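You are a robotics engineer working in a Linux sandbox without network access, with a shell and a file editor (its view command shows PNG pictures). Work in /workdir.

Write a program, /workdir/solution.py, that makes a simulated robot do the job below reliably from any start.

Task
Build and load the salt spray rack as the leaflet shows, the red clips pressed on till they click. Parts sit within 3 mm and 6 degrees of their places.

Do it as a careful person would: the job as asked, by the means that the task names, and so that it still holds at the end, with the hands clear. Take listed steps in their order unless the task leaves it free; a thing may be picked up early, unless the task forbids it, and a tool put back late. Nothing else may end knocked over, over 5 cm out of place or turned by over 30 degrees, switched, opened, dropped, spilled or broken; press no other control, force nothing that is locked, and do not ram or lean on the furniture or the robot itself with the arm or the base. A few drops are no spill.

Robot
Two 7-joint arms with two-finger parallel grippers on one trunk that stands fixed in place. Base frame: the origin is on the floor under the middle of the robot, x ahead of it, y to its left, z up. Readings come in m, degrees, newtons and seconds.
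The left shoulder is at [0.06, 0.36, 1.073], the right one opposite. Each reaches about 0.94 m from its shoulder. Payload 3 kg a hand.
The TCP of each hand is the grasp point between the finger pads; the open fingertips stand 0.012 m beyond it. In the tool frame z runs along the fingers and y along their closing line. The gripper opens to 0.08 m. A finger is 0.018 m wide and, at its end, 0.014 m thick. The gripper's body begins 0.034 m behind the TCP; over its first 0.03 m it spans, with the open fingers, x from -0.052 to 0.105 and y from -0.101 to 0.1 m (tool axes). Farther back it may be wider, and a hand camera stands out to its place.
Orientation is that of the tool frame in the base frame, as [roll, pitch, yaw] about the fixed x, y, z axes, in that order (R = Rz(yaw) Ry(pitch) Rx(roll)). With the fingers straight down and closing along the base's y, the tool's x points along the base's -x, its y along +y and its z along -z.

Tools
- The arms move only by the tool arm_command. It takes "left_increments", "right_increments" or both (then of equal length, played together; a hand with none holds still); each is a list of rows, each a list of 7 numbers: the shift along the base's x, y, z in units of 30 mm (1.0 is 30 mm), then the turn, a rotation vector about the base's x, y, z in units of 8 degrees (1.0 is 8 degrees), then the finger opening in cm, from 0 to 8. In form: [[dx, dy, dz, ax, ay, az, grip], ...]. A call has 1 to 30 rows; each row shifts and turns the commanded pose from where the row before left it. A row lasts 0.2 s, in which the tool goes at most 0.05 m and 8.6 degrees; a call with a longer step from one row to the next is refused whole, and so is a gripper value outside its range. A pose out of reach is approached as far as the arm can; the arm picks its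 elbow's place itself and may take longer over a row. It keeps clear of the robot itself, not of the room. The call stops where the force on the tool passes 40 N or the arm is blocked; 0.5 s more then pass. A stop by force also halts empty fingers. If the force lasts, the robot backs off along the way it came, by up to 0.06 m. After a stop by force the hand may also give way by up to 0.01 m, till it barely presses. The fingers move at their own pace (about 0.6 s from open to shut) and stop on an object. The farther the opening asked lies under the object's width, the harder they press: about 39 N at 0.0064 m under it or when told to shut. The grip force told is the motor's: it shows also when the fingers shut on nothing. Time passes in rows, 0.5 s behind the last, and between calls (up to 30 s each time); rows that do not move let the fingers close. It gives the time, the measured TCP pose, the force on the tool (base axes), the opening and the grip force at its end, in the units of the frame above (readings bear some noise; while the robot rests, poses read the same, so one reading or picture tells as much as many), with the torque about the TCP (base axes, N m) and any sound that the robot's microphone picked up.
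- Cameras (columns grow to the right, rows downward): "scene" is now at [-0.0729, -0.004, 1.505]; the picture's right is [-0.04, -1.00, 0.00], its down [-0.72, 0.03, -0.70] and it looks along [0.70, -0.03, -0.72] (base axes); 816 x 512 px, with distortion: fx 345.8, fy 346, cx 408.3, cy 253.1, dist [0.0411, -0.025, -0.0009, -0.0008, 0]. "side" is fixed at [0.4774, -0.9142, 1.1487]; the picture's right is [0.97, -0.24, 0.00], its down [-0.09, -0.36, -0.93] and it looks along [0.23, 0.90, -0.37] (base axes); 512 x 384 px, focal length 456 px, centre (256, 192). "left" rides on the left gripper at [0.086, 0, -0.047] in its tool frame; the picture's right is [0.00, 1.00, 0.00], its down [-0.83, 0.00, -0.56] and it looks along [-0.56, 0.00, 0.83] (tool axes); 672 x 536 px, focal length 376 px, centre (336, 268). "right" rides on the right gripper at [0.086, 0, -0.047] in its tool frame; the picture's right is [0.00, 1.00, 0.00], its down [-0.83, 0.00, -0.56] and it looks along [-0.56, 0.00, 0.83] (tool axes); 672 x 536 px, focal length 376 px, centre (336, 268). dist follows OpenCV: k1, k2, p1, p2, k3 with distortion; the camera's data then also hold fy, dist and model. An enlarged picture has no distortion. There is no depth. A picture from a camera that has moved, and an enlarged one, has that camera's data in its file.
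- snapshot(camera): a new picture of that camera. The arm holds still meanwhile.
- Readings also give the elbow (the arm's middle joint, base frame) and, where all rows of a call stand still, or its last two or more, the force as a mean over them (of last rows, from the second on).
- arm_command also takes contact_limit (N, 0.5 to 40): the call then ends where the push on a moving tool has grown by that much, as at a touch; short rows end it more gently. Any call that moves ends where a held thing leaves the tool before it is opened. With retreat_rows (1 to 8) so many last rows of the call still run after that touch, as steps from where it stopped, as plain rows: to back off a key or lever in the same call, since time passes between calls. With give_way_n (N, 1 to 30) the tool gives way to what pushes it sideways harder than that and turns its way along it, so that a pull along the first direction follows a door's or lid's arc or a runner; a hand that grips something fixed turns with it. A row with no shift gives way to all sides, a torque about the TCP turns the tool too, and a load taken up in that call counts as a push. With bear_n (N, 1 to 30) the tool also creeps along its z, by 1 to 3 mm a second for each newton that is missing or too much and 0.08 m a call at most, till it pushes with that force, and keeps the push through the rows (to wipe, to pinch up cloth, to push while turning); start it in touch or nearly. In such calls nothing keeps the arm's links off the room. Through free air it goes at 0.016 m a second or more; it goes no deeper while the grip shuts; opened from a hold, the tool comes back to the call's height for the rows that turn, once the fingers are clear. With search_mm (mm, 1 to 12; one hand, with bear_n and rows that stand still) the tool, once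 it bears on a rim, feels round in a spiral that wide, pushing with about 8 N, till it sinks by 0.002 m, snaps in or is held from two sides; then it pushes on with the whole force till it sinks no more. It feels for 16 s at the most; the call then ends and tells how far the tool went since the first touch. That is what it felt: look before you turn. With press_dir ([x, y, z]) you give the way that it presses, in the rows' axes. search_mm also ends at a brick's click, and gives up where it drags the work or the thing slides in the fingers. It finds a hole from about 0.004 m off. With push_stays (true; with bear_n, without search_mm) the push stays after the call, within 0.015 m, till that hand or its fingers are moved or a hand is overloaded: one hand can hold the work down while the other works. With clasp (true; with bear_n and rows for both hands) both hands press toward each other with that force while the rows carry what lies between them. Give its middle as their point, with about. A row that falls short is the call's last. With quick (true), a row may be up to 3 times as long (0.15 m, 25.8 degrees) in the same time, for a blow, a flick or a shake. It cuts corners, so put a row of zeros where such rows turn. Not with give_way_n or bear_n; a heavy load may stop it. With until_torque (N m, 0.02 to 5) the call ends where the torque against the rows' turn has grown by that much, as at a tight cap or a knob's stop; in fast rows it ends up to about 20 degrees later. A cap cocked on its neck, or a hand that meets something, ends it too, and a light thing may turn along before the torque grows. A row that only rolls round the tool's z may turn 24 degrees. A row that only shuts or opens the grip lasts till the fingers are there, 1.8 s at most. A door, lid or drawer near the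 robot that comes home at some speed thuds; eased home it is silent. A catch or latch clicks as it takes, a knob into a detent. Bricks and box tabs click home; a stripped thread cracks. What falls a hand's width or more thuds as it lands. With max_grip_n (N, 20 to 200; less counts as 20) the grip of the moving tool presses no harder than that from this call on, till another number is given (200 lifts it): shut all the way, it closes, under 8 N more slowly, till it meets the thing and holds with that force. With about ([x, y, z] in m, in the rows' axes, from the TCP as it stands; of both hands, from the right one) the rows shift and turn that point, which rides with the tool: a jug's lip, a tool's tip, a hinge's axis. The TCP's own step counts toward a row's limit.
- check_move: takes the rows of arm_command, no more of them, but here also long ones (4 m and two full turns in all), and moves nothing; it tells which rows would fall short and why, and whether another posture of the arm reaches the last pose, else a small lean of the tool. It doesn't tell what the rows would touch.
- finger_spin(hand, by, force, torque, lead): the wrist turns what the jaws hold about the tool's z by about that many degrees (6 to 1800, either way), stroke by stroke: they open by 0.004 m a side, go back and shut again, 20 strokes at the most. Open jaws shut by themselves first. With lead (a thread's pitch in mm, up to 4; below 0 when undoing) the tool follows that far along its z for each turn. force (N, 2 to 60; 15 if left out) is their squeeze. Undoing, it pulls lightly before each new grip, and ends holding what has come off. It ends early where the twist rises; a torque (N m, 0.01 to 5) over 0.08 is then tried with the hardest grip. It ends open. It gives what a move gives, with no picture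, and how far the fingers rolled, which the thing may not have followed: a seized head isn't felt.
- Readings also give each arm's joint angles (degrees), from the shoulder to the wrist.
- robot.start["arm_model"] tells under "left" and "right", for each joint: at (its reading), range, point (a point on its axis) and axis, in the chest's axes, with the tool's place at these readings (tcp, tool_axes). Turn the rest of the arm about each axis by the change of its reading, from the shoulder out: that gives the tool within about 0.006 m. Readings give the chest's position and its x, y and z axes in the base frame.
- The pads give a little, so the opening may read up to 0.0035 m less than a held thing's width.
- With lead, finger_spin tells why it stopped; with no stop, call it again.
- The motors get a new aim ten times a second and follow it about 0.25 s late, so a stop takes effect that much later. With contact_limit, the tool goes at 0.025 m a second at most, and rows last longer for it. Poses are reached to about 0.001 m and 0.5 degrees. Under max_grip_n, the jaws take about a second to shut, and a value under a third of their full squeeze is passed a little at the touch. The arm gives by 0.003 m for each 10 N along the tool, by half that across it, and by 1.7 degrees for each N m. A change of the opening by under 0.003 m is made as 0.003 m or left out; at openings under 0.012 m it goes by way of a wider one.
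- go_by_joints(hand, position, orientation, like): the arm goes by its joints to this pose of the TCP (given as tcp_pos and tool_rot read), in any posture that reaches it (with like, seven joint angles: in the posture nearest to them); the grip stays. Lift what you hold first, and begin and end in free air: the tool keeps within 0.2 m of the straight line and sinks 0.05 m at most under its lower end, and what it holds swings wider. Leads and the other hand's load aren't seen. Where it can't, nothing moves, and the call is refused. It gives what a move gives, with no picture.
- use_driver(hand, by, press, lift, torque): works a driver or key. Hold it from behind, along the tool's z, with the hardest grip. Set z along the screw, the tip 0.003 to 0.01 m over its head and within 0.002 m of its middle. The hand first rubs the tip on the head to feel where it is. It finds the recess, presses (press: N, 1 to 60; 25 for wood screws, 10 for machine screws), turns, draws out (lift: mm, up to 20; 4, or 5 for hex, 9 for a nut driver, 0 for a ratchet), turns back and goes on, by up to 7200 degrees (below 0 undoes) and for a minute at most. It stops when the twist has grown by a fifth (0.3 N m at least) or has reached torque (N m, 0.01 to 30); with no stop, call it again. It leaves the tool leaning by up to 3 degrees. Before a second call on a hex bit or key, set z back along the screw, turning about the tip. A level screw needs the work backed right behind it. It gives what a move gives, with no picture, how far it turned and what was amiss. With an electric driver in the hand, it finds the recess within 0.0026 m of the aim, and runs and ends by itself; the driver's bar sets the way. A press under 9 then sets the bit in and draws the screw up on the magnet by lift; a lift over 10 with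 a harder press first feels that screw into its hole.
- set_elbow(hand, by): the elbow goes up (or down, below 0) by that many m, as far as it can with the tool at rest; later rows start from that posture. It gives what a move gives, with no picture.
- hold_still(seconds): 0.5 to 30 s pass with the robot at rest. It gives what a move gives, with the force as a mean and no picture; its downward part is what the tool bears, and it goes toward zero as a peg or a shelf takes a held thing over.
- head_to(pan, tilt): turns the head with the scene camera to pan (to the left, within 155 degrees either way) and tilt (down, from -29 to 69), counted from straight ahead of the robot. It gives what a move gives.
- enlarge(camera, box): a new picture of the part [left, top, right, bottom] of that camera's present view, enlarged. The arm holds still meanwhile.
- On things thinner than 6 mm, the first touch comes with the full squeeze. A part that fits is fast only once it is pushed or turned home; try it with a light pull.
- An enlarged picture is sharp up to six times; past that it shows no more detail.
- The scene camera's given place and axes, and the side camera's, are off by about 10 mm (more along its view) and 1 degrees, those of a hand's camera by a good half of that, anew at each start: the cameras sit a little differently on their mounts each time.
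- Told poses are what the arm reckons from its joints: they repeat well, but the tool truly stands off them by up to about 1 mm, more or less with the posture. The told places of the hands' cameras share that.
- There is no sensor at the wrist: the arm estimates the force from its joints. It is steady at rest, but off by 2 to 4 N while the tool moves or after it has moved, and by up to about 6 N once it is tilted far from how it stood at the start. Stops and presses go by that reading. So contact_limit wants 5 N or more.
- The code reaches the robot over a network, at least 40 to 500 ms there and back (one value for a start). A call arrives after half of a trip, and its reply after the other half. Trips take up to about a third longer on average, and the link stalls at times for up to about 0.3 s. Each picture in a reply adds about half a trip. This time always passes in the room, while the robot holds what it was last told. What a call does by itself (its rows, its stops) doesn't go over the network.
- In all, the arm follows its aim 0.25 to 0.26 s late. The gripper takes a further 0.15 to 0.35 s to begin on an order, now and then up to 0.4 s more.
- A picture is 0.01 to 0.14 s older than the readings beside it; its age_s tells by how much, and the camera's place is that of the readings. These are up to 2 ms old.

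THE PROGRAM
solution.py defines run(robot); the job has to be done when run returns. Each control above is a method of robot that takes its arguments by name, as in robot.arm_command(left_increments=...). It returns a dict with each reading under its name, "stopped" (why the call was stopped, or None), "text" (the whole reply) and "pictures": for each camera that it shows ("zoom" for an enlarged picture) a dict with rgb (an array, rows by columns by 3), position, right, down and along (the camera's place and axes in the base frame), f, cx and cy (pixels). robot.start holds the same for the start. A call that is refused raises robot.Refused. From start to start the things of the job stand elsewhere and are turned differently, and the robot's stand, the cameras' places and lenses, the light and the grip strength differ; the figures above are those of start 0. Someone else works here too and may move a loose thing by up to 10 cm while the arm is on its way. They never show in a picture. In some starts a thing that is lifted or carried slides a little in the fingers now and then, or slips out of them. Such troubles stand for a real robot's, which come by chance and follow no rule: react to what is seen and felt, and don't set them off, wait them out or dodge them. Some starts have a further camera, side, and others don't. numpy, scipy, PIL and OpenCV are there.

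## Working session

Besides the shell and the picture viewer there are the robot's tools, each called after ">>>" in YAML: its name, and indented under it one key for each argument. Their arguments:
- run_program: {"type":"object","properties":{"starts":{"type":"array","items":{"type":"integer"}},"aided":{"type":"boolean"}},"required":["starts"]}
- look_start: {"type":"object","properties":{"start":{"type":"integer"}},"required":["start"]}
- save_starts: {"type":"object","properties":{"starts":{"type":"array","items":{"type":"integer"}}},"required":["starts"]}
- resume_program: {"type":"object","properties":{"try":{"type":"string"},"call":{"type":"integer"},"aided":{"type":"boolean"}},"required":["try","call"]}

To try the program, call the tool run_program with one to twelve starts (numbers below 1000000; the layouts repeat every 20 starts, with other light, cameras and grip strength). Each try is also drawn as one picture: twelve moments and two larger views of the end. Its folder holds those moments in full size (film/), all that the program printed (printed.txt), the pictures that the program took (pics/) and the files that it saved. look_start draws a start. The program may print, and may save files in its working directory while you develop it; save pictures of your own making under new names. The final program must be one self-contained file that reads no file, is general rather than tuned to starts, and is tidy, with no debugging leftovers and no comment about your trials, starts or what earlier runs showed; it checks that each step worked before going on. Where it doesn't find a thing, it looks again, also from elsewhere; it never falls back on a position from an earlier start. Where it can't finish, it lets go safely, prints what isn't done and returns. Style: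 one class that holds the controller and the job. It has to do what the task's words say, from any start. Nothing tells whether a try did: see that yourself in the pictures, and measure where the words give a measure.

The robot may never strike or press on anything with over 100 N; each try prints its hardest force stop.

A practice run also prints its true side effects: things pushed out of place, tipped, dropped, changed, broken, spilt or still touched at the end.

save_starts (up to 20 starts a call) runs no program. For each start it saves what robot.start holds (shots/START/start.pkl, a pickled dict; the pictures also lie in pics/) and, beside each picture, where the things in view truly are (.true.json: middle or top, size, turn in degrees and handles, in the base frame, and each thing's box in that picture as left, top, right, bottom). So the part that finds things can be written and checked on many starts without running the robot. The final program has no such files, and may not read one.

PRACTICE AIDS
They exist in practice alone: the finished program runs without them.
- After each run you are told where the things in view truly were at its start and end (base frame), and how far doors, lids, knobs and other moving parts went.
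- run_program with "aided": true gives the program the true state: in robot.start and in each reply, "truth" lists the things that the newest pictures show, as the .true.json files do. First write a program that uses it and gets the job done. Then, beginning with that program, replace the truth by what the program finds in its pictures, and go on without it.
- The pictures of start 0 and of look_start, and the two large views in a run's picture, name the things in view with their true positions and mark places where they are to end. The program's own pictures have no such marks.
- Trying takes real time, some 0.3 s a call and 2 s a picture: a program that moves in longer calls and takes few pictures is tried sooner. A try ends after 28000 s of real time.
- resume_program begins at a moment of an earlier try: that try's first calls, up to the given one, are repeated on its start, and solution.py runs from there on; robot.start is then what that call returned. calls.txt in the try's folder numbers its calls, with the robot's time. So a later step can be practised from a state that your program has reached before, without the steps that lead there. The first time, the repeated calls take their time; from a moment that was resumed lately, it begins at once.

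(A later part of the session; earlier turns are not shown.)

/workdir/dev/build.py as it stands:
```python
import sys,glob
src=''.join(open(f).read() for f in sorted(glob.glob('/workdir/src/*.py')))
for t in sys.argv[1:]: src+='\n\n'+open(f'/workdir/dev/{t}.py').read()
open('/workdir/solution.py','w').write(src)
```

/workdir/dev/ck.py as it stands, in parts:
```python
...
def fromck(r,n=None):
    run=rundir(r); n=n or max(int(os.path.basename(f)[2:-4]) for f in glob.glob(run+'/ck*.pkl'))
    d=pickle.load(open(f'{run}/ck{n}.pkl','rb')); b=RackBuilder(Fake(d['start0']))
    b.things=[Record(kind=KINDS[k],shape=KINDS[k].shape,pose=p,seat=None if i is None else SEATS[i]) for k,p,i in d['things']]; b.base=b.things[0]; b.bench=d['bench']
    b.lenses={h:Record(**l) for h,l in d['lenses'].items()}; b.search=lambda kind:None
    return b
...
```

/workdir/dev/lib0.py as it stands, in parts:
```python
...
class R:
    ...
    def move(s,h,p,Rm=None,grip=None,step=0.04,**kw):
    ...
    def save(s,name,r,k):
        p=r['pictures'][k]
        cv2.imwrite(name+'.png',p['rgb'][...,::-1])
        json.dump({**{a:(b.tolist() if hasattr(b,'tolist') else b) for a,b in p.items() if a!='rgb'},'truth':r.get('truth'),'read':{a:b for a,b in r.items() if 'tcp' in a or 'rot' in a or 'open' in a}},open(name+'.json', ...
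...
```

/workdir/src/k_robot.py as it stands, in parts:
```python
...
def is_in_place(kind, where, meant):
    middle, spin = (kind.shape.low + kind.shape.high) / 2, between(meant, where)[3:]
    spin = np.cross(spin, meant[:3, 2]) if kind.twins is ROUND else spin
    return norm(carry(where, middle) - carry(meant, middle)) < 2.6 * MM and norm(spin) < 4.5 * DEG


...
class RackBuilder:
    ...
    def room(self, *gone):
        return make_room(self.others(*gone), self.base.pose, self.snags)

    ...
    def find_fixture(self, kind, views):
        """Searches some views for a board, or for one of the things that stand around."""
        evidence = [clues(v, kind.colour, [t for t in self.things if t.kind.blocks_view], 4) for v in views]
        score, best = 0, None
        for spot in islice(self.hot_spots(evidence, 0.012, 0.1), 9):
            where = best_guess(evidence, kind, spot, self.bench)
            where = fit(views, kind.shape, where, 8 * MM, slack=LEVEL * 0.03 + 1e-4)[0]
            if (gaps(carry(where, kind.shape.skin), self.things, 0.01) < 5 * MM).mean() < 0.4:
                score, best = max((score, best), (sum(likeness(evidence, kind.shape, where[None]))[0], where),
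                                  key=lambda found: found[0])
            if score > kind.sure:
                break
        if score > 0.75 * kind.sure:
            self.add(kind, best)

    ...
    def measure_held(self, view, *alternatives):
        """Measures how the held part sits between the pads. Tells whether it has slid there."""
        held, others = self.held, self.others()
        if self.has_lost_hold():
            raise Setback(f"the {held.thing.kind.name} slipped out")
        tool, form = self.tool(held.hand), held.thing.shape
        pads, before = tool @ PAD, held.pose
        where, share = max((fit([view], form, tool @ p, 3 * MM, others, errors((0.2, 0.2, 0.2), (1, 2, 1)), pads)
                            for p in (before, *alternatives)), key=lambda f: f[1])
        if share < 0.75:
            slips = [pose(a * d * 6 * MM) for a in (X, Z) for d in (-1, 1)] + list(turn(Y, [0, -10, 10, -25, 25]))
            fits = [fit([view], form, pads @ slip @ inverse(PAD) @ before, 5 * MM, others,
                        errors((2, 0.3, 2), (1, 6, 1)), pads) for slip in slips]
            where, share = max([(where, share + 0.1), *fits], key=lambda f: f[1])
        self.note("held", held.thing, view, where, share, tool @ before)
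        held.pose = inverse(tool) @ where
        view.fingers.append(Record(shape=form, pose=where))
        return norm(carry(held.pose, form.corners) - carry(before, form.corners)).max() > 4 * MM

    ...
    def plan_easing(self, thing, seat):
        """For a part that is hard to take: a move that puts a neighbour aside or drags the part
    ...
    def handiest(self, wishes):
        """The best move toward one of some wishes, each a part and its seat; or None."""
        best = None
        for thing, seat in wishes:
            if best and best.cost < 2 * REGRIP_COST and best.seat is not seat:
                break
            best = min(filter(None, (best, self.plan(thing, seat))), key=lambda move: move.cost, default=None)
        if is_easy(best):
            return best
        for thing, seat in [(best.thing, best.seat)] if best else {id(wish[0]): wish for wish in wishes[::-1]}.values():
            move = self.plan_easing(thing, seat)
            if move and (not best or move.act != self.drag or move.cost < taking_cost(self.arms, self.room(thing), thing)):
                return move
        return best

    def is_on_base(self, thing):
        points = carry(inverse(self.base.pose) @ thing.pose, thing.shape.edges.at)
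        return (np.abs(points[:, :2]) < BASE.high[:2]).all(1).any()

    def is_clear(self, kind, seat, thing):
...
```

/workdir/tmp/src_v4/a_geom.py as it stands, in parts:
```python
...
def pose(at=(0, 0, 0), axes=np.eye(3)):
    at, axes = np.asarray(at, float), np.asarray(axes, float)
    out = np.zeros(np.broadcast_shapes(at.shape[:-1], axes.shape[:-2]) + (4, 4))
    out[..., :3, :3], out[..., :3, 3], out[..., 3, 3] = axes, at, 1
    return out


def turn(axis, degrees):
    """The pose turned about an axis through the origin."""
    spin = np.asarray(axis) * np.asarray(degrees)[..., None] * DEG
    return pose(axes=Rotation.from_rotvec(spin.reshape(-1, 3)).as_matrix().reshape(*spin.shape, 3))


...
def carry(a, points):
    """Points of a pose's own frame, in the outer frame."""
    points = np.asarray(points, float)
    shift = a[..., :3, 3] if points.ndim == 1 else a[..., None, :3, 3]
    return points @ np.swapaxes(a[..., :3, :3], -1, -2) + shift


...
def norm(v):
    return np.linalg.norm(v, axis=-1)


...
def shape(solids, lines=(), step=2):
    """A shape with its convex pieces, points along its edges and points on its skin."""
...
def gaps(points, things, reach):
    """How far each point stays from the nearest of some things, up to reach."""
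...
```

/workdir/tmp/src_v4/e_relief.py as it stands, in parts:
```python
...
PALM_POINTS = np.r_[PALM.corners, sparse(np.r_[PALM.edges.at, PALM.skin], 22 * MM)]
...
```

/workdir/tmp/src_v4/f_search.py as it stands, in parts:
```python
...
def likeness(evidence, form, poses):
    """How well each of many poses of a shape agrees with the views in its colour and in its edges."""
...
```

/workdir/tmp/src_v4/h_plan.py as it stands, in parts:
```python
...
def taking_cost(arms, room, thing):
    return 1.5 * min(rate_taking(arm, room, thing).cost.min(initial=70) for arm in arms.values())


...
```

```bash
cd /workdir; cat dev/t29.py dev/t30.py dev/ck.py dev/tail_dev.py; cat dev/s.sh
```

```text
"""t29.py kind RUN...: fixture search replay with all scores"""
from ck import *
name=sys.argv[1]
for r in sys.argv[2:]:
    run=rundir(r); first=min(int(os.path.basename(f)[2:-4]) for f in glob.glob(run+'/ck*.pkl')); b=fromck(r,first)
    ns=sorted(int(os.path.basename(f)[1:-4]) for f in glob.glob(run+'/v*.pkl')); ns=[n for n in ns if n<=first][:16]
    views=[getview(run,n) for n in ns]
    for v,d,_,_ in views: v.lens=b.lenses[d['hand']]; v.camera=v.told@v.lens.pose
    views=[v[0] for v in views]; kind=KINDS[name]; order=[k.name for k in [RACK_BASE]+BOARDS+CLUTTER]
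    b.things=[t for t in b.things if t.kind.name in order[:order.index(name)]]
    evidence=[clues(v,kind.colour,[t for t in b.things if t.kind.blocks_view],4) for v in views]
    out=[]
    for spot in islice(b.hot_spots(evidence,0.012,0.1),9):
        where=best_guess(evidence,kind,spot,b.bench); where=fit(views,kind.shape,where,8*MM,slack=LEVEL*0.03+1e-4)[0]
        ov=(gaps(carry(where,kind.shape.skin),b.things,0.01)<5*MM).mean(); c,e=likeness(evidence,kind.shape,where[None])
        p=carry(inverse(b.base.pose),where[:3,3])*1000
        out.append('(%d,%d) %.2f+%.2f ov%.2f sup%.2f'%(p[0],p[1],c[0],e[0],ov,support(views,kind.shape,where,b.things)))
    print(r,' | '.join(out))
"""t30.py name colours part: best true/false scores"""
from ck import *
name=sys.argv[1]; part=int(sys.argv[3])
runs=sorted(glob.glob('/workdir/runs/0[12][6-9]_*')+glob.glob('/workdir/runs/02[1-9]_*'))[part::2]
for run in runs:
    r=os.path.basename(run); first=min(int(os.path.basename(f)[2:-4]) for f in glob.glob(run+'/ck*.pkl')); b=fromck(r,first)
    ns=sorted(int(os.path.basename(f)[1:-4]) for f in glob.glob(run+'/v*.pkl')); ns=[n for n in ns if n<=first][:16]
    views=[getview(run,n) for n in ns]
    for v,d,_,_ in views: v.lens=b.lenses[d['hand']]; v.camera=v.told@v.lens.pose
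    views=[v[0] for v in views]; kind=KINDS[name]; order=[k.name for k in [RACK_BASE]+BOARDS+CLUTTER]
    ref=b.of_kind(kind)[0].pose[:3,3] if name!='tub' else carry(b.base.pose,(0.275,-0.495,0))
    b.things=[t for t in b.things if t.kind.name in order[:order.index(name)]]; s=r
    for colour in sys.argv[2].split(','):
        evidence=[clues(v,colour,[t for t in b.things if t.kind.blocks_view],4) for v in views]; good=[]; bad=[(0,0,0)]
        for i,spot in enumerate(islice(b.hot_spots(evidence,0.012,0.1),9)):
            where=best_guess(evidence,kind,spot,b.bench); where=fit(views,kind.shape,where,8*MM,slack=LEVEL*0.03+1e-4)[0]
            ov=(gaps(carry(where,kind.shape.skin),b.things,0.01)<5*MM).mean(); c,e=likeness(evidence,kind.shape,where[None])
            if ov<0.4: (good if norm((where[:3,3]-ref)[:2])<(0.06 if name=='rag' else 0.025) else bad).append((c[0],e[0],i))
        g=max(good,key=lambda x:x[0]+x[1]) if good else (0,0,9); f=max(bad,key=lambda x:x[0]+x[1])
        s+=' | %s %.2f+%.2f n%d @%d vs %.2f+%.2f'%(colour,g[0],g[1],len(good),min([x[2] for x in good]+[9]),f[0],f[1])
    print(s,flush=True)
from p1 import *
from ov import rundir, KINDS, getview
SEATS=[s for step in STEPS for _,s in step]
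def fromck(r,n=None):
    run=rundir(r); n=n or max(int(os.path.basename(f)[2:-4]) for f in glob.glob(run+'/ck*.pkl'))
    d=pickle.load(open(f'{run}/ck{n}.pkl','rb')); b=RackBuilder(Fake(d['start0']))
    b.things=[Record(kind=KINDS[k],shape=KINDS[k].shape,pose=p,seat=None if i is None else SEATS[i]) for k,p,i in d['things']]; b.base=b.things[0]; b.bench=d['bench']
    b.lenses={h:Record(**l) for h,l in d['lenses'].items()}; b.search=lambda kind:None
    return b
def why(b,t,hand,top=5):
    k=t.kind; room=b.room(t); arm=b.arms[hand]
    tools,costs=ways(k,k.grips,k.gives,t.pose[2,:3])
    lean=np.arccos(np.clip(-(t.pose@tools)[...,2,2],-1,1))/DEG
    tw,gi,gr=np.nonzero(lean<68); T=tools[tw,gi,gr]; s0=' %s %s at %s up %s: lean ok %d'%(hand,k.name,np.round(t.pose[:3,3],3),np.round(t.pose[2,:3],2),len(T))
    if not len(T): print(s0); return
    j,s=solve_arm(arm,t.pose@T); ok=np.isfinite(s); s0+=' reach ok %d'%ok.sum()
    tw,gi,gr,T,s,j=tw[ok],gi[ok],gr[ok],T[ok],s[ok],j[ok]
    op=least_openings(k.shape,t.pose[:3,:3],T,k.grips.widths[gr]); ok=np.isfinite(op); print(s0,' own ok',ok.sum())
    tw,gi,gr,T,s,op,j=tw[ok],gi[ok],gr[ok],T[ok],s[ok],op[ok],j[ok]
    if not len(T): return
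    nd,_=lift_needed(room,t.pose@T,op); spare=headroom(room.wide, wrist_points(arm, j))
    for i in np.argsort(nd)[:top]: print('  need %.1f op %.0f give %s grip at %s lean %.0f strain %.1f spare %.0f'%(nd[i]*1000,op[i]*1000,k.gives[gi[i]],np.round((T[i]@PAD)[:3,3]*1000),lean[tw[i],gi[i],gr[i]],s[i],spare[i]*1000))
    o=rate_taking(arm,room,t); print('  finite',np.isfinite(o.cost).sum(),len(o.cost),np.round(np.sort(o.cost)[:5],1))
def near(b,name,xy): return min([t for t in b.things if t.kind.name==name],key=lambda t:norm(t.pose[:2,3]-xy))
def topmap(b,scale=0.9):
    H=height_map(b.things,b.bench)-b.bench; c=np.rint((b.base.pose[:2,3]-MAP_CORNER)/MM).astype(int)
    im=cv2.applyColorMap(np.clip(np.sqrt(H/0.1)*255,0,255).astype(np.uint8),cv2.COLORMAP_TURBO)[c[0]-260:c[0]+300,max(0,c[1]-680):c[1]+680][::-1,::-1]
    return cv2.resize(im,None,fx=scale,fy=scale)
import pickle, time, os, json, traceback
CFG=json.load(open('/workdir/tmp/cfg.json'))
KINDS={k.name:k for k in BOARDS+CLUTTER+PARTS+[RACK_BASE]}
SEATS=[s for step in STEPS for _,s in step]
LOG=open('log.txt','w')
def log(*a,show=False):
    print(*a,file=LOG,flush=True)
    if show: print(*a)
def fmt(d): return '%s %s'%(np.round(d[:3]*1000,1),np.round(d[3:]/DEG,1))
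class Wrap:
    def __init__(s,robot,n=0): s.r=robot; s.n=n; s.start=robot.start; s.Refused=robot.Refused; s.pic=None; s.truth=None
    def __getattr__(s,name):
        f=getattr(s.r,name)
        def call(**k):
            r=f(**k); s.n+=1
            if r.get('truth'): s.truth=r['truth']
            if name=='enlarge': s.pic=r['pictures']['zoom']
            else:
                h='left' if 'left_increments' in k or k.get('hand')=='left' else 'right'
                extra=[l for l in r['text'].split('\n') if not l.startswith(('left_','right_','left ','right ','time','chest','head'))]
                log('  #%d %.0fs %s %s n=%d %s'%(s.n,r['time'],name[:5],h[0],len(k.get(h+'_increments',[])),{a:b for a,b in k.items() if 'incre' not in a} or ''),'pos',r[h+'_tcp_pos'],'F',r[h+'_wrist_force'],'op',r[h+'_opening'],'gf',r[h+'_grasp_force'],'j',np.round(r[h+'_joint angles']).astype(int).tolist(),'|',(r['stopped'] or '')[:110],r.get('heard',''),' '.join(e for e in extra if 'stop' not in e and 'heard' not in e)[:300])
            return r
        return call
class Dev(RackBuilder):
    def snap(s):
        return dict(things=[(t.kind.name,t.pose,None if t.seat is None else [i for i,q in enumerate(SEATS) if q is t.seat][0]) for t in s.things if hasattr(t,'kind')],
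            lenses={h:dict(vars(l)) for h,l in s.lenses.items()},offsets=dict(s.offsets),jaws=dict(s.jaws),working=s.working,bench=s.bench,sizes=s.sizes,last_seen=dict(s.last_seen),
            homes=s.homes,held=s.held and s.held.pose,n=s.robot.n,start0=s.start0)
    def unsnap(s,d):
        s.things=[Record(kind=KINDS[n],shape=KINDS[n].shape,pose=p,seat=None if i is None else SEATS[i]) for n,p,i in d['things']]; s.base=s.things[0]
        s.lenses={h:Record(**l) for h,l in d['lenses'].items()}
        for k in('offsets','jaws','working','bench','sizes','last_seen'): setattr(s,k,d[k])
        s.homes=d.get('homes') or {b.kind.name:middle_of(b) for b in s.boards()}
    def checkpoint(s):
        pickle.dump(s.snap(),open('ck%d.pkl'%s.robot.n,'wb')); log('CHECKPOINT',s.robot.n)
    def look(s,hand,points=None):
        v=super().look(hand,points); v.n=s.robot.n
        d=s.snap(); d.pop('start0'); pic=dict(s.robot.pic); rgb=pic.pop('rgb')
        cv2.imwrite('v%d.png'%v.n,rgb[...,::-1])
        pickle.dump(dict(d,pic=pic,hand=hand,fingers=[f.pose for f in v.fingers],truth=s.robot.truth),open('v%d.pkl'%v.n,'wb'))
        log('  #%d look %s off %s'%(v.n,hand[0],fmt(s.offsets[hand])))
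        return v
    def note(s,what,*a):
        if what=='recheck':
            if a[3]<0.6 or a[0].kind.fixture: log('   recheck %s share %.2f moved %s'%(a[0].kind.name,a[3],fmt(between(a[0].pose,a[2]))))
        elif what in('confirm','held','base','host','sits'):
            t,v,where,share=a[:4]; ref=a[4] if len(a)>4 else t.pose; c=pose((t.shape.low+t.shape.high)/2)
            log('   %s %s share %.2f moved %s'%(what,t.kind.name,share,fmt(between(ref@c,where@c))))
            pickle.dump((what,t.kind.name,where),open('v%d.fits'%v.n,'ab'))
        elif what in('take','put'):
            m=a[0]
            if what=='take' and m.act.__name__=='drag':
                log('DRAG',m.hand[0],m.thing.kind.name,'cost %.0f'%m.cost,np.round(m.tool[:3,3],3),np.round(m.stroke*1000),'l%.0f'%(norm(lean_and_twist(m.tool)[0])/DEG)); return
            log(what.upper(),m and '%s %s cost %.1f lean %.0f give %s lift %.1f open %.0f at %s'%(getattr(m,'hand',''),m.thing.kind.name if what=='take' else 'seat' if m.seated else 'park',m.cost,norm(lean_and_twist(m.tool)[0])/DEG,m.give,m.lift*1000,m.opening*1000,np.round(m.tool[:3,3],3)))
        elif what=='inserted': log('   inserted short %.1f miss %s'%(a[0]*1000,fmt(a[1])))
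        else: log(what.upper(),'#%d'%s.robot.n,*a,show=True)
    luck=None; carrying=False
    def put(s):
        s.carrying=True
        try: super().put()
        finally: s.carrying=False
    def cross(s,hand,goal,opening=None):
        if s.luck is None: s.luck=np.random.default_rng(int(abs(s.start0['left_tcp_pos'][0])*1e4+s.lenses['left'].f*100)+CFG.get('seed',0)); s.drops={}
        if s.held and s.carrying:
            name=s.held.thing.kind.name; s.carrying=False
            if s.luck.random()<CFG.get('drop',{}).get(name.split()[-1],0)*0.5**s.drops.get(name,0):
                s.drops[name]=s.drops.get(name,0)+1
                route=s.route(hand,goal,0); k=int(s.luck.random()*len(route))
                rows=s.line(s.tool(hand),route[0],0.03)+[p for a,b in zip(route[:k],route[1:k+1]) for p in s.line(a,b,0.04)]
                s.drive(hand,rows+rows[-1:]); s.set_jaws(hand,min(0.08,s.opening(hand)+0.008)); s.drive(hand,[s.tool(hand)]*2); s.set_jaws(hand,0)
                log('DROPPED',name,np.round(s.tool(hand)[:3,3],3),'op',s.opening(hand),show=True)
                raise Setback('test drop')
        return super().cross(hand,goal,opening)
    def survey(s):
        if s.base is None:
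            super().survey(); log('survey done, missing',[k.name for k in KINDS.values() if s.missing(k)],show=True)
    def choose(s,seats):
        s.checkpoint()
        if len(s.seated())>=CFG.get('stop',99): raise Stuck('stop')
        return super().choose(seats)
    def do_step(s,step):
        if [i for i,q in enumerate(STEPS) if q is step][0] not in CFG.get('skip',[]): super().do_step(step)
    def inspect(s):
        s.checkpoint()
        return super().inspect() or bool(CFG.get('skip'))
def run(robot):
    t0=time.time()
    ck=CFG.get('resume') and 'arm_model' not in robot.start or CFG.get('force')
    if ck:
        d=pickle.load(open(CFG['resume'],'rb')); w=Wrap(robot,d['n']); w.start=d['start0']
        b=Dev(w); b.start0=d['start0']; b.unsnap(d); b.state=robot.start if 'left_tcp_pos' in robot.start else w.hold_still(seconds=0.5)
    else:
        b=Dev(Wrap(robot)); b.start0={k:v for k,v in robot.start.items() if k!='pictures'}
        b.start0['pictures']={k:dict(rgb=np.zeros(p['rgb'].shape[:2]+(0,)),f=p['f']) for k,p in robot.start['pictures'].items()}
    try: b.build()
    except Stuck as e: log('STUCK',e,show=True)
    except Exception: log(traceback.format_exc(),show=True)
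    b.finish()
    if b.doubts: log(b.doubts,show=True)
    log('seated %d of 15, calls %d, sim %.0f s, real %.0f s'%(sum(t.seat is not None for t in b.things if hasattr(t,'seat')),b.robot.n,b.state['time'],time.time()-t0),show=True)
#!/bin/bash
python sm.py "$@" | sed 's/<host[^>]*>//g; s/STOP([a-z]* hand): it sank[^)]*)/SANK/g; s/STOP([a-z]* hand): it felt[^)]*)/FELT/g' | cut -c1-${W:-380}
```

```bash
cd /workdir; python - <<'E'
from PIL import Image
ims=[Image.open('runs/023_start89/pics/'+n).convert('RGB') for n in ('142_left.png','143_zoom.png','144_side.png')]
print([i.size for i in ims])
W=sum(i.size[0] for i in ims); H=max(i.size[1] for i in ims)
o=Image.new('RGB',(W,H)); x=0
for i in ims: o.paste(i,(x,0)); x+=i.size[0]
o.save('tmp/a.png')
E
grep -n -B12 -A3 "#113 " runs/022_start89/log.txt | cut -c1-260; head -30 runs/023_start89/printed.txt | cut -c1-400
```

```text
[(672, 536), (816, 510), (512, 384)]
155-CHECKPOINT 105
156-TAKE left clip cost 21.5 lean 40 give 0 lift 0.0 open 19 at [ 0.617 -0.058  0.755]
157-  #106 304s arm_c l n=30  pos [0.6549, -0.0451, 0.8328] F [-0.2, 0.7, -3.0] op 0.0185 gf 0.2 j [50, 53, -13, 76, -20, 61, -24] |   
158-  #107 307s arm_c l n=12  pos [0.6166, -0.0574, 0.7846] F [-2.2, -1.9, 0.4] op 0.0185 gf 0.1 j [52, 61, -10, 69, -29, 72, -50] |   
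159-  #108 look l off [0.6 0.2 0.2] [-0. -0. -0.]
160-   confirm clip share 0.93 moved [0.2 0.5 0.9] [0.3 0.4 0.2]
161-  #109 310s arm_c l n=8 {'contact_limit': 7} pos [0.6163, -0.0581, 0.7555] F [0.4, -0.2, -0.4] op 0.0185 gf 0.1 j [52, 64, -9, 66, -28, 71, -50] |   
162-  #110 312s arm_c l n=1 {'max_grip_n': 200} pos [0.6163, -0.0582, 0.7556] F [0.4, -0.3, -0.4] op 0.0106 gf 34.1 j [52, 64, -9, 66, -28, 71, -50] |   
163-  #111 314s arm_c l n=10  pos [0.6163, -0.058, 0.8059] F [-2.1, -0.4, -2.3] op 0.0106 gf 34.0 j [52, 58, -9, 70, -29, 73, -51] |   
164-  #112 look l off [0.6 0.3 0.4] [ 0.1 -0.1 -0. ]
165-   held clip share 0.91 moved [ 0.1 -0.   0.6] [ 1.  -0.5 -0.2]
166-PUT  park cost 18.8 lean 51 give 0 lift 0.0 open 19 at [0.661 0.078 0.811]
167:  #113 324s arm_c l n=24  pos [0.6607, 0.0786, 0.84] F [-0.6, -0.7, -0.9] op 0.0109 gf 0.0 j [3, 67, 22, 54, 15, 97, -134] | stopped in row 23 (left hand): the force on the tool passed its limit at 40 N (the readings are from after the  
168:SETBACK #113 the hand was stopped on its way
169-  #114 326s arm_c l n=5  pos [0.6609, 0.0782, 0.8701] F [0.5, -3.4, -2.1] op 0.0 gf 26.5 j [2, 64, 23, 56, 16, 99, -133] |   
170-CHECKPOINT 114
171-  #115 332s arm_c l n=24  pos [0.663, 0.0005, 0.928] F [-1.9, -2.1, -1.6] op 0.0799 gf 0.1 j [17, 35, 20, 94, -35, 52, -173] |   
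time: 324.5
left_tcp_pos: [0.6607, 0.0787, 0.84]
left_tool_rot: [-179.8, 51.0, 29.6]
left_wrist_force: [-0.6, -0.7, -0.9]
left_torque: [-0.09, 0.14, -0.26]
left_opening: 0.0109
left_grasp_force: 0.0
left_joint angles: [3.0, 66.7, 22.3, 54.3, 15.4, 97.4, -134.4]
left_elbow: [0.3779, 0.312, 1.1279]
right_tcp_pos: [0.4203, -0.449, 1.0729]
right_tool_rot: [-179.5, 0.0, 120.4]
right_wrist_force: [1.2, -1.4, -0.7]
right_torque: [0.09, 0.29, -0.06]
right_opening: 0.0158
right_grasp_force: 0.0
right_joint angles: [-47.4, -36.5, 30.6, 148.4, 19.0, 65.7, 29.5]
right_elbow: [0.0019, -0.2351, 1.369]
left joints allow a turn about the tool's z of: [80.0, -260.0]
chest position: [-0.0002, 0.0, 1.0729]
chest axes: [[1.0, 0.0, 0.0001], [0.0, 1.0, 0.0], [-0.0001, 0.0, 1.0]]
head pan, tilt: [1.8, 43.7]
stops so far: 1, the hardest at 40 N
stopped in row 23 (left hand): the force on the tool passed its lim
```

View /workdir/tmp/a.png

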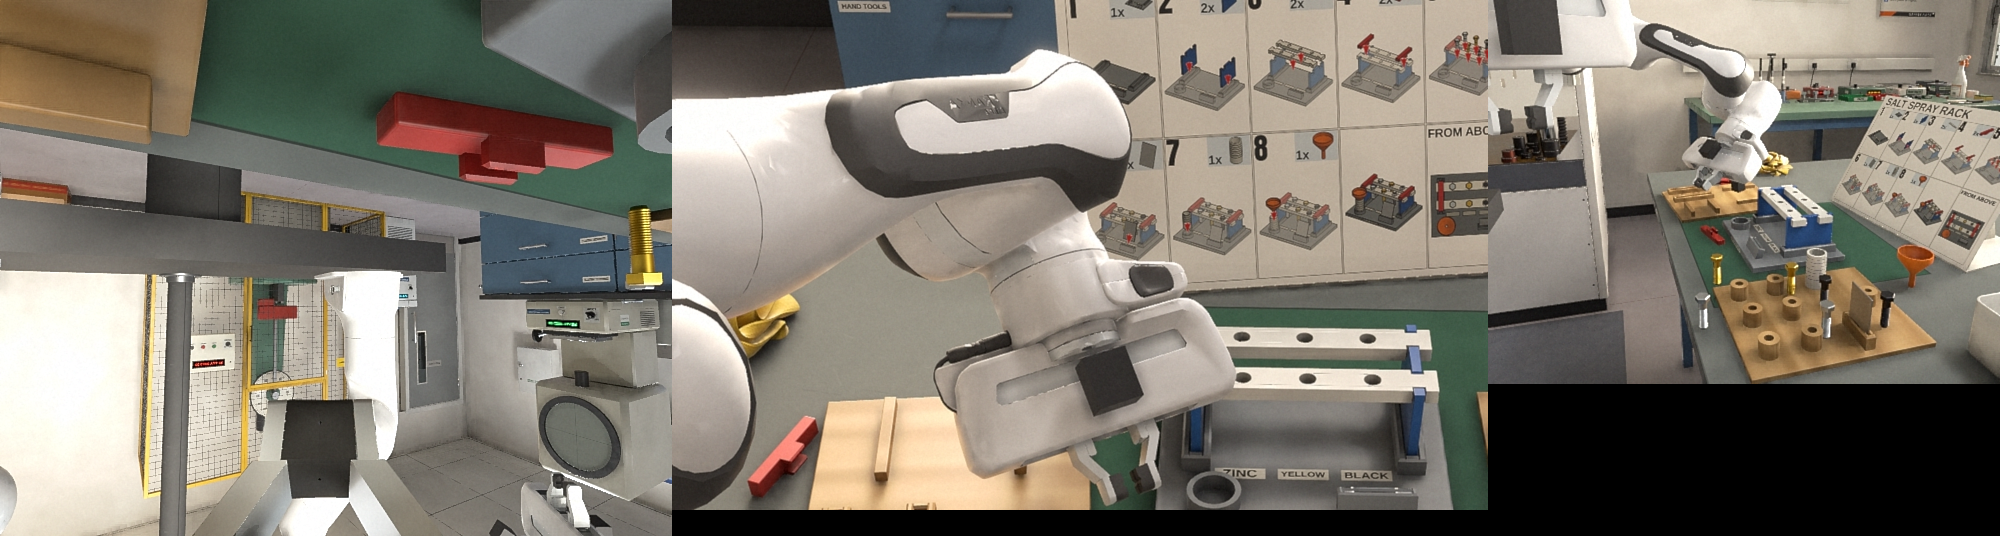

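```bash
cd /workdir; cat src/d_arm.py src/e_relief.py; cd dev; cat > t32.py <<'E'
from ck import *
b=fromck('022_start89',105)
print('base',b.base.pose[:3,3])
for t in b.things: print(t.kind.name,np.round(t.pose[:3,3],3),t.seat is not None)
axes=Rotation.from_euler('xyz',[-179.8,51.0,29.6],degrees=True).as_matrix()
for z in (0.84,0.831,0.811):
    T=pose((0.6607,0.0787,z),axes)
    P=carry(T,PALM_POINTS)
    for t in b.things:
        g=gaps(P,[t],0.05)
        if g.min()<0.03: print(z,t.kind.name,round(g.min(),4),np.round(PALM_POINTS[g.argmin()],3))
E
OMP_NUM_THREADS=1 python t32.py
```

```text
# ---------------------------------------------------------------------------------------------
# The arms' joints
# ---------------------------------------------------------------------------------------------

def make_arm(model, chest):
    axes = unit(np.array(model["axis"]) @ chest[:3, :3].T)
    tool = chest @ pose(model["tcp"], Rotation.from_matrix(np.array(model["tool_axes"]).T).as_matrix())
    low, high = np.array(model["range"]).T * DEG
    return Record(axes=axes, points=carry(chest, model["point"]), tool=tool, low=low, high=high,
                  at=np.array(model["at"]) * DEG, twist_sign=-np.sign(axes[6] @ tool[:3, 2]))


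def forward(arm, joints):
    """Tool poses, and the points and axes of the joints, for a stack of joint angles."""
    spin, shift = np.tile(np.eye(3), (len(joints), 1, 1)), np.zeros((len(joints), 3))
    points, axes = [], []
    for axis, point, angle in zip(arm.axes, arm.points, (joints - arm.at).T[:, :, None, None]):
        points.append(spin @ point + shift)
        axes.append(spin @ axis)
        k = np.cross(np.eye(3), axis)
        spin = spin @ (np.eye(3) + np.sin(angle) * k + (1 - np.cos(angle)) * (k @ k))
        shift = points[-1] - spin @ point
    return pose(shift, spin) @ arm.tool, np.stack(points, 1), np.stack(axes, 1)


def solve_arm(arm, tools):
    """Joint angles with the elbow up for a stack of tool poses, and how strained each posture is
    (infinite where the pose is out of reach)."""
    easy = np.array([0, 25, 0, 100, 0, 55, 0]) * DEG
    care = np.array([0, 0, 0.5, 0, 0.15, 0, 0])
    middle = (arm.low[6] + arm.high[6]) / 2
    joints = np.tile(easy, (len(tools), 1))
    joints[:, 6] = arm.twist_sign * lean_and_twist(tools)[1]
    low = np.r_[arm.low[:3], 27 * DEG, arm.low[4:6], -99]
    high = np.r_[arm.high[:6], 99]
    for i in range(16):
        now, points, axes = forward(arm, joints)
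        error = between(now, tools) * [1, 1, 1, 0.3, 0.3, 0.3]
        slope = np.concatenate([np.cross(axes, now[:, None, :3, 3] - points), 0.3 * axes], 2)
        drift = care * (easy - joints) * (i < 11)
        square = np.swapaxes(slope, 1, 2) @ slope + np.eye(6) * (0.002 if i < 5 else 0.0001)
        rest = error - np.einsum("nj,njk->nk", drift, slope)
        step = drift + (slope @ np.linalg.solve(square, rest[..., None]))[..., 0]
        joints = np.clip(joints + step / np.maximum(1, np.abs(step).max(1) / 0.5)[:, None], low, high)
    joints[:, 6] = (joints[:, 6] - middle + np.pi) % (2 * np.pi) + middle - np.pi
    room = np.minimum(joints - arm.low, arm.high - joints) / DEG
    elbow, wrist = joints[:, 3] / DEG, joints[:, 5] / DEG
    strain = (np.maximum(0, 30 - room.min(1)) / 15) ** 2 + (np.maximum(0, 60 - elbow) / 15) ** 2 \
        + (np.maximum(0, wrist - 110) / 20) ** 2 + (joints[:, 2] / DEG / 40) ** 2 + (joints[:, 4] / DEG / 70) ** 2
    return joints, np.where((norm(error) < MM) & (room.min(1) > 6) & (elbow > 33) & (wrist < 150), strain, np.inf)


def lean_and_twist(tools):
    """A tool's orientation as a turn about the vertical, followed by a lean from straight down."""
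    fingers = tools[..., :3, 2]
    lean = unit(np.cross(-Z, fingers)) * np.arccos(np.clip(-fingers[..., 2:], -1, 1))
    level = Rotation.from_rotvec(-lean).as_matrix() @ tools[..., :3, :3]
    return lean, np.arctan2(-level[..., 1, 0], -level[..., 0, 0])


def tool_pose(at, lean, twist):
    return pose(at, Rotation.from_rotvec(lean).as_matrix()) @ turn(Z, twist / DEG) @ DOWN


# ---------------------------------------------------------------------------------------------
# Room to move: the bench as a map of heights, in cells of 1 mm
# ---------------------------------------------------------------------------------------------

MAP_CORNER, MAP_SIZE = np.array([0.3, -0.8]), np.array([1000, 1600])


def height_map(things, bench):
    heights = np.full(MAP_SIZE, bench, np.float32)
    for thing in things:
        for piece in thing.shape.pieces:
            ends = (carry(thing.pose, piece.faces.reshape(-1, 3))[:, :2] - MAP_CORNER) / MM
            low, high = np.clip([ends.min(0), ends.max(0) + 2], 0, MAP_SIZE).astype(int)
            x, y = np.ix_(*(MAP_CORNER[k] + np.arange(low[k], high[k]) * MM for k in (0, 1)))
            normals = piece.normals @ thing.pose[:3, :3].T
            top, bottom = np.inf, -np.inf
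            for (a, b, c), offset in zip(normals, piece.offsets - normals @ thing.pose[:3, 3]):
                z = -(a * x + b * y + offset) / (c if abs(c) > 1e-6 else 1e-6)
                top, bottom = (np.minimum(top, z), bottom) if c >= -1e-6 else (top, np.maximum(bottom, z))
            patch = heights[low[0]:high[0], low[1]:high[1]]
            np.maximum(patch, np.where(top >= bottom, top, bench), out=patch, casting="unsafe")
    return heights


def widened(heights, mm):
    """The map with everything on it grown sideways."""
    corner = round(mm * 0.29)
    square, diamond = 2 * (mm - 2 * corner) + 1, cv2.getStructuringElement(cv2.MORPH_CROSS, (3, 3))
    heights = cv2.dilate(heights, np.ones((square, square), np.uint8))
    return cv2.dilate(heights, diamond, iterations=2 * corner) if corner else heights


def ground(heights, points):
    cells = np.clip(np.rint((points[..., :2] - MAP_CORNER) / MM).astype(int), 0, MAP_SIZE - 1)
    return heights[cells[..., 0], cells[..., 1]]


def headroom(heights, points):
    """How far each set of points could sink before it meets something."""
    return (points[..., 2] - ground(heights, points)).min(-1)


def sparse(points, spacing):
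    """One of the points from each cube of a grid."""
    return points[np.unique(np.rint(points / spacing), axis=0, return_index=True)[1]]


FINGER_POINTS = np.r_[box(18, (0, 14.5), (12, -6)) * MM, sparse(FINGER.edges.at, 6 * MM)]
PALM_POINTS = np.r_[PALM.corners, sparse(np.r_[PALM.edges.at, PALM.skin], 22 * MM)]
JOINT_POINTS = lathe([(60, 0), (48, -36), (25, -55)], 10) * MM


def finger_points(openings):
    points = FINGER_POINTS + np.multiply.outer(openings, Y / 2)[..., None, :]
    return np.concatenate([points, points * (1, -1, 1)], -2)


def wrist_points(arm, joints):
    """Points on the underside of the wrist and of the forearm next to it."""
    points = forward(arm, joints)[1]
    middles = np.stack([points[:, 5], 0.75 * points[:, 5] + 0.25 * points[:, 3]], 1)
    return (middles[:, :, None] + JOINT_POINTS).reshape(len(joints), 2 * len(JOINT_POINTS), 3)
base [ 0.79082964 -0.05018452  0.73910349]
base [ 0.791 -0.05   0.739] False
specimen board [ 0.75  -0.312  0.739] False
frame board [0.735 0.227 0.739] False
leaflet [ 1.043 -0.057  0.739] False
tub [ 1.06  -0.543  0.739] False
rag [0.949 0.488 0.739] False
cheek [ 0.819 -0.135  0.754] True
cheek [0.819 0.035 0.754] True
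bar [ 0.793 -0.051  0.817] True
clip [ 0.641 -0.036  0.746] False
clip [0.779 0.356 0.746] False
funnel [ 0.946 -0.277  0.739] False
panel [ 0.785 -0.38   0.746] False
collector [ 0.785 -0.242  0.747] False
yellow bolt [ 0.633 -0.179  0.739] False
yellow bolt [ 0.736 -0.256  0.747] False
black bolt [ 0.769 -0.306  0.747] False
black bolt [ 0.831 -0.372  0.747] False
zinc bolt [ 0.586 -0.293  0.739] False
zinc bolt [ 0.739 -0.371  0.747] False
bar [ 0.845 -0.05   0.816] True
0.84 frame board 0.0243 [ 0.112 -0.016 -0.045]
0.84 cheek 0.0251 [ 0.022  0.103 -0.049]
0.84 bar 0.0249 [ 0.022  0.103 -0.049]
0.831 frame board 0.0212 [ 0.112 -0.016 -0.05 ]
0.831 cheek 0.0175 [ 0.022  0.103 -0.049]
0.831 bar 0.0238 [ 0.022  0.103 -0.049]
0.831 bar 0.0269 [ 0.055  0.088 -0.105]
0.811 frame board 0.0052 [ 0.112  0.016 -0.045]
0.811 cheek 0.0089 [ 0.022  0.103 -0.07 ]
0.811 bar 0.0101 [ 0.022  0.103 -0.07 ]
0.811 bar 0.0233 [ 0.055  0.088 -0.11 ]
```

```bash
cd /workdir; cat > solution.py <<'E'
def run(robot):
    for i in range(6):
        r = robot.arm_command(left_increments=[[0, 0, -0.083, 0, 0, 0, 0]] * 2 + [[0] * 7] * 2, contact_limit=7)
        print(r["left_tcp_pos"], r["left_wrist_force"], r["left_torque"], r["stopped"])
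        if r["stopped"]:
            break
    robot.enlarge(camera="side", box=[150, 100, 350, 250])
    robot.enlarge(camera="scene", box=[300, 180, 480, 330])
E
```

```text
(no output)
```

>>> resume_program:
  try: "022_start89"
  call: 113

```text
start 89: the program ran to its end; ended at 334 s after 7 calls; force stops 0; side effects: sr clip1 is still touched; picture: runs/024_start89/film.png
truly, at the start (base frame, m): rack cheek middle [0.661, 0.305, 0.785], turned -84.0 degrees; hanger bar middle [0.779, 0.232, 0.764], turned -84.0 degrees; rack cheek middle [0.667, 0.24, 0.785], turned -84.0 degrees; hanger bar middle [0.881, 0.242, 0.757], turned 126.0 degrees; zinc sample bolt middle [0.587, -0.292, 0.766], turned -45.0 degrees; zinc sample bolt middle [0.74, -0.369, 0.774], turned 161.0 degrees; passivated sample bolt middle [0.633, -0.178, 0.766], turned 40.0 degrees; passivated sample bolt middle [0.736, -0.254, 0.774], turned -117.0 degrees; oxide sample bolt middle [0.769, -0.304, 0.774], turned 160.0 degrees; oxide sample bolt middle [0.831, -0.37, 0.774], turned -162.0 degrees; fog collector middle [0.785, -0.24, 0.778], turned -90.0 degrees; fog funnel middle [0.946, -0.275, 0.771], turned -79.0 degrees; reference panel middle [0.785, -0.378, 0.783], turned -90.0 degrees; locking clip middle [0.78, 0.366, 0.748], turned 71.0 degrees; locking clip middle [0.631, -0.032, 0.748], turned 160.0 degrees; frame board middle [0.734, 0.227, 0.751], turned -84.0 degrees
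truly, at the end (base frame, m): rack cheek middle [0.818, 0.035, 0.791], turned 90.0 degrees; hanger bar middle [0.792, -0.051, 0.822], turned -90.0 degrees; rack cheek middle [0.819, -0.135, 0.791], turned -90.0 degrees; hanger bar middle [0.845, -0.05, 0.822], turned 90.0 degrees; zinc sample bolt middle [0.587, -0.292, 0.766], turned -45.0 degrees; zinc sample bolt middle [0.74, -0.369, 0.774], turned 161.0 degrees; passivated sample bolt middle [0.633, -0.178, 0.766], turned 40.0 degrees; passivated sample bolt middle [0.736, -0.254, 0.774], turned -117.0 degrees; oxide sample bolt middle [0.769, -0.304, 0.774], turned 160.0 degrees; oxide sample bolt middle [0.831, -0.37, 0.774], turned -162.0 degrees; fog collector middle [0.785, -0.24, 0.778], turned -90.0 degrees; fog funnel middle [0.946, -0.275, 0.771], turned -79.0 degrees; reference panel middle [0.785, -0.378, 0.783], turned -90.0 degrees; locking clip middle [0.78, 0.366, 0.748], turned 71.0 degrees; locking clip middle [0.656, 0.07, 0.783], turned 30.0 degrees; frame board middle [0.734, 0.227, 0.751], turned -84.0 degrees
[0.6605, 0.0774, 0.8257] [0.3, -1.1, 1.1] [0.02, 0.09, -0.23] None
[0.6609, 0.0774, 0.8206] [-0.6, -2.7, 0.5] [0.04, 0.15, -0.4] None
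[0.6608, 0.0775, 0.8156] [-0.1, -1.9, 0.2] [0.13, 0.17, -0.41] None
[0.6607, 0.0773, 0.8127] [0.2, -0.4, 6.1] [0.11, 0.24, -0.4] None
[0.661, 0.0772, 0.8127] [-0.1, -0.2, 1.9] [0.05, 0.12, -0.34] stopped in row 3 (left hand): the force on the tool changed by as much as was asked; the commanded pose now lies on the row's line, as far along as the tool got
```

```bash
cd /workdir; cat runs/01[6-9]_*/log.txt runs/02[12]_*/log.txt | grep "^   held" | python -c "
import sys,re,collections,numpy as np
d=collections.defaultdict(list)
for l in sys.stdin:
    m=re.match(r'\s+held (.*) share ([\d.]+)',l); d[m[1]].append(float(m[2]))
for k,v in d.items(): print(k,len(v),np.round(np.sort(v)[:14],2),np.median(v))
"; grep -n "share 0.[0-6]" runs/022_start86/log.txt | grep held | head; W=300 bash -c 'cd dev; ./s.sh 022_start86' | head -40
```

```text
cheek 148 [0.8  0.83 0.83 0.83 0.84 0.84 0.84 0.84 0.84 0.85 0.85 0.85 0.85 0.86] 0.93
bar 123 [0.7  0.77 0.81 0.82 0.83 0.84 0.85 0.85 0.86 0.86 0.86 0.86 0.87 0.87] 0.92
clip 189 [0.57 0.58 0.61 0.62 0.64 0.67 0.68 0.7  0.71 0.72 0.75 0.76 0.76 0.76] 0.85
zinc bolt 90 [0.62 0.72 0.76 0.76 0.76 0.76 0.76 0.76 0.77 0.77 0.78 0.78 0.78 0.79] 0.84
yellow bolt 103 [0.74 0.75 0.76 0.76 0.77 0.77 0.79 0.8  0.8  0.8  0.8  0.81 0.82 0.82] 0.87
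black bolt 98 [0.68 0.75 0.76 0.77 0.77 0.77 0.77 0.78 0.78 0.79 0.79 0.79 0.79 0.79] 0.86
panel 53 [0.67 0.73 0.81 0.81 0.81 0.82 0.82 0.82 0.82 0.83 0.83 0.84 0.84 0.84] 0.88
collector 56 [0.55 0.63 0.78 0.79 0.81 0.81 0.82 0.82 0.83 0.84 0.84 0.84 0.84 0.85] 0.88
funnel 57 [0.74 0.75 0.77 0.78 0.78 0.78 0.78 0.79 0.8  0.81 0.82 0.82 0.82 0.83] 0.87
263:   held clip share 0.57 moved [-0.3  0.1  0.1] [ 0.8 -2.1  0.8]
267:   held clip share 0.58 moved [-0.1 -0.   0.3] [0.1 0.4 0.6]
283:   held clip share 0.62 moved [ 0.  -0.1  0. ] [-0.5 -0.   0. ]
299:   held clip share 0.64 moved [ 0.  -0.  -0.1] [-0.4  0.1 -0. ]
316:   held clip share 0.67 moved [-0.2 -0.1 -1.9] [ 9.7  0.5 -0.6]
641:   held panel share 0.67 moved [-2.2  0.9 -8.2] [ 1.6  3.4 -0.1]
== 022_start86
 survey done, missing []
#78 l bar c4.1 l17 g4 (0.879,0.255) <held 0.88 1.6mm 5deg> | seat l20 <held 0.85 2.0mm 1deg>  short 15.0 short 15.0 short 14.9 short 15.0 short 13.6 short 13.2 short 14.3 short 14.1 short 2.7
#103 l clip c23.0 l30 (0.717,0.438) | park l60 (0.668,0.412) LEFT@[0.7116, 0.4344, 0.8436] SETBACK #110 the hand was stopped on its way
#140 l clip c4.6 l45 g4 (0.695,0.476) | seat l45 short 2.9 snap(Fz 2.0)
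#166 l clip c4.3 l50 (0.703,0.411) <confirm 0.87 1.1mm 4deg> <held 0.57 0.3mm 2deg> | seat l41 <held 0.58 0.3mm 1deg> short 11.9 short 12.1 short 12.0 SETBACK #179 the clip did not go in | seat l41 <held 0.62 0.1mm 0deg> short 12.1 short 12.2 short 12.0 SETBACK #187 the clip did not go in | seat l41
#206 l clip c8.5 l5 (0.718,0.441) <confirm 0.57 0.2mm 3deg> SETBACK #208 the clip is not where it was
#229 r zinc bolt c6.8 l35 (0.68,-0.382) | seat l36 <base 0.78 1.6mm 0deg>
#312 r panel c0.4 l21 (0.784,-0.329) | seat l1 <sits panel 0.87 2.8mm 1deg>
#326 r panel c0.0 l2 (0.744,-0.056) <held 0.82 1.6mm 4deg> | seat l5 short 2.8 <sits panel 0.88 3.2mm 1deg>
#340 r panel c0.0 l1 (0.744,-0.056) | seat l4 short 2.8 <sits panel 0.86 2.8mm 1deg>
#353 r panel c0.0 l2 (0.744,-0.056) | seat l4 short 2.8 <sits panel 0.84 2.8mm 1deg>
#367 r panel c0.0 l2 (0.744,-0.056) <held 0.83 1.8mm 4deg> | seat l5 short 2.6 <sits panel 0.85 2.8mm 1deg>
#380 r panel c0.0 l2 (0.744,-0.056) <held 0.67 8.5mm 4deg> | seat l3 <held 0.73 4.3mm 7deg> SETBACK #388 the panel slid in the fingers | seat l4 <sits panel 0.85 2.9mm 1deg>
#396 l panel c6.6 l38 (0.742,-0.056) | seat l40 short 19.0 short 18.8 SANK short 1.2 <sits panel 0.58 0.2mm 0deg>
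#413 r collector c0.2 l10 (0.757,-0.16) | seat l11 <base 0.74 1.6mm 0deg>
#441 <base 0.79 2.0mm 0deg> <sits panel 0.25 2.6mm 4deg> <sits black bolt 0.82 1.2mm 5deg>
#466 l panel c3.7 l35 (0.703,0.249) <confirm 0.10 1.7mm 3deg> SETBACK #470 the panel is not where it was
#471 STUCK no panel can be found and taken seated 14 of 15, calls 479, sim 1268 s, real 1800 s
```

```bash
cd /workdir; python - <<'E'
p='src/k_robot.py'; s=open(p).read()
def rep(a,b):
    global s
    assert s.count(a)==1,a
    s=s.replace(a,b)
rep("< 2.6 * MM and norm(spin) < 4.5 * DEG","< 3.8 * MM and norm(spin) < 5 * DEG")
rep("""            if (gaps(carry(where, kind.shape.skin), self.things, 0.01) < 5 * MM).mean() < 0.4:
                score, best = max((score, best), (sum(likeness(evidence, kind.shape, where[None]))[0], where),
                                  key=lambda found: found[0])
""","""            (colour,), (edges,) = likeness(evidence, kind.shape, where[None])
            overlap = (gaps(carry(where, kind.shape.skin), self.things, 0.01) < 5 * MM).mean()
            if colour > 0.1 and overlap < 0.4 and colour + edges > score:
                score, best = colour + edges, where
""")
rep("if score > 0.75 * kind.sure:","if score > 0.7 * kind.sure:")
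rep("""            move = self.plan_easing(thing, seat)
            if move and (not best or move.act != self.drag or move.cost < taking_cost(self.arms, self.room(thing), thing)):
                return move
        return best
""","""            move = self.plan_easing(thing, seat)
            if move and (not best or move.act != self.drag or self.is_worth_dragging(move)):
                return move
        return best

    def is_worth_dragging(self, move):
        thing = move.thing
        return thing.kind.twins is not ROUND and move.cost + 5 < taking_cost(self.arms, self.room(thing), thing)
""")
rep("for d in (-1, 1)] + list(turn(Y, [0, -10, 10, -25, 25]))","for d in (-1, 1, -2.2, 2.2)] + list(turn(Y, [0, -10, 10, -25, 25]))")
open(p,'w').write(s)
E
grep -h "^DRAG" runs/01[89]_*/log.txt runs/02[012]_*/log.txt | head -60
```

```text
DRAG l bar cost 16 [0.909 0.299 0.769] [-57.  85.   0.] l24
DRAG r funnel cost 8 [ 0.925 -0.346  0.808] [-31.  31.   0.] l49
DRAG l bar cost 24 [0.898 0.312 0.776] [-27.  82.   0.] l23
DRAG l bar cost 29 [0.897 0.39  0.77 ] [-60.  94.   0.] l23
DRAG l bar cost 24 [0.908 0.224 0.773] [-10. 125.   0.] l27
DRAG l bar cost 53 [0.916 0.252 0.769] [-14.  84.   0.] l26
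DRAG l bar cost 88 [0.892 0.326 0.771] [  4. -24.   0.] l43
DRAG l bar cost 87 [0.922 0.407 0.767] [-4. 21.  0.] l38
DRAG l bar cost 88 [0.909 0.322 0.768] [ -1. -21.   0.] l25
DRAG l bar cost 87 [0.9   0.307 0.767] [-1. 25.  0.] l23
DRAG l bar cost 60 [0.907 0.345 0.768] [-26.  20.   0.] l28
DRAG r black bolt cost 11 [ 0.88  -0.193  0.769] [-24. -54.   0.] l28
DRAG l collector cost 9 [0.953 0.462 0.88 ] [-110. -106.    0.] l48
DRAG r yellow bolt cost 13 [ 0.848 -0.299  0.776] [ -2. -22.   0.] l17
DRAG r yellow bolt cost 12 [ 0.866 -0.285  0.775] [-12. -18.   0.] l16
DRAG r yellow bolt cost 11 [ 0.842 -0.322  0.776] [ -1. -22.   0.] l18
DRAG r yellow bolt cost 6 [0.687 0.021 0.768] [-19.  -8.   0.] l22
DRAG l bar cost 7 [0.915 0.276 0.77 ] [-57.  -4.   0.] l27
DRAG l bar cost 34 [0.926 0.297 0.769] [  2. 121.   0.] l40
DRAG l bar cost 123 [0.938 0.452 0.769] [-60.   6.   0.] l41
DRAG r funnel cost 21 [ 0.904 -0.242  0.813] [ 21. -59.   0.] l41
DRAG r funnel cost 16 [ 0.908 -0.241  0.811] [  15. -125.    0.] l30
DRAG r funnel cost 15 [ 0.891 -0.23   0.809] [   8. -137.    0.] l37
DRAG r funnel cost 14 [ 0.909 -0.241  0.813] [  20. -111.    0.] l36
```

```bash
cd /workdir; echo '{}' > tmp/cfg.json; python dev/build.py tail_dev; python -c "import ast;ast.parse(open('solution.py').read())"; rm -rf tmp/src_v6; cp -r src tmp/src_v6
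```

```text
(no output)
```

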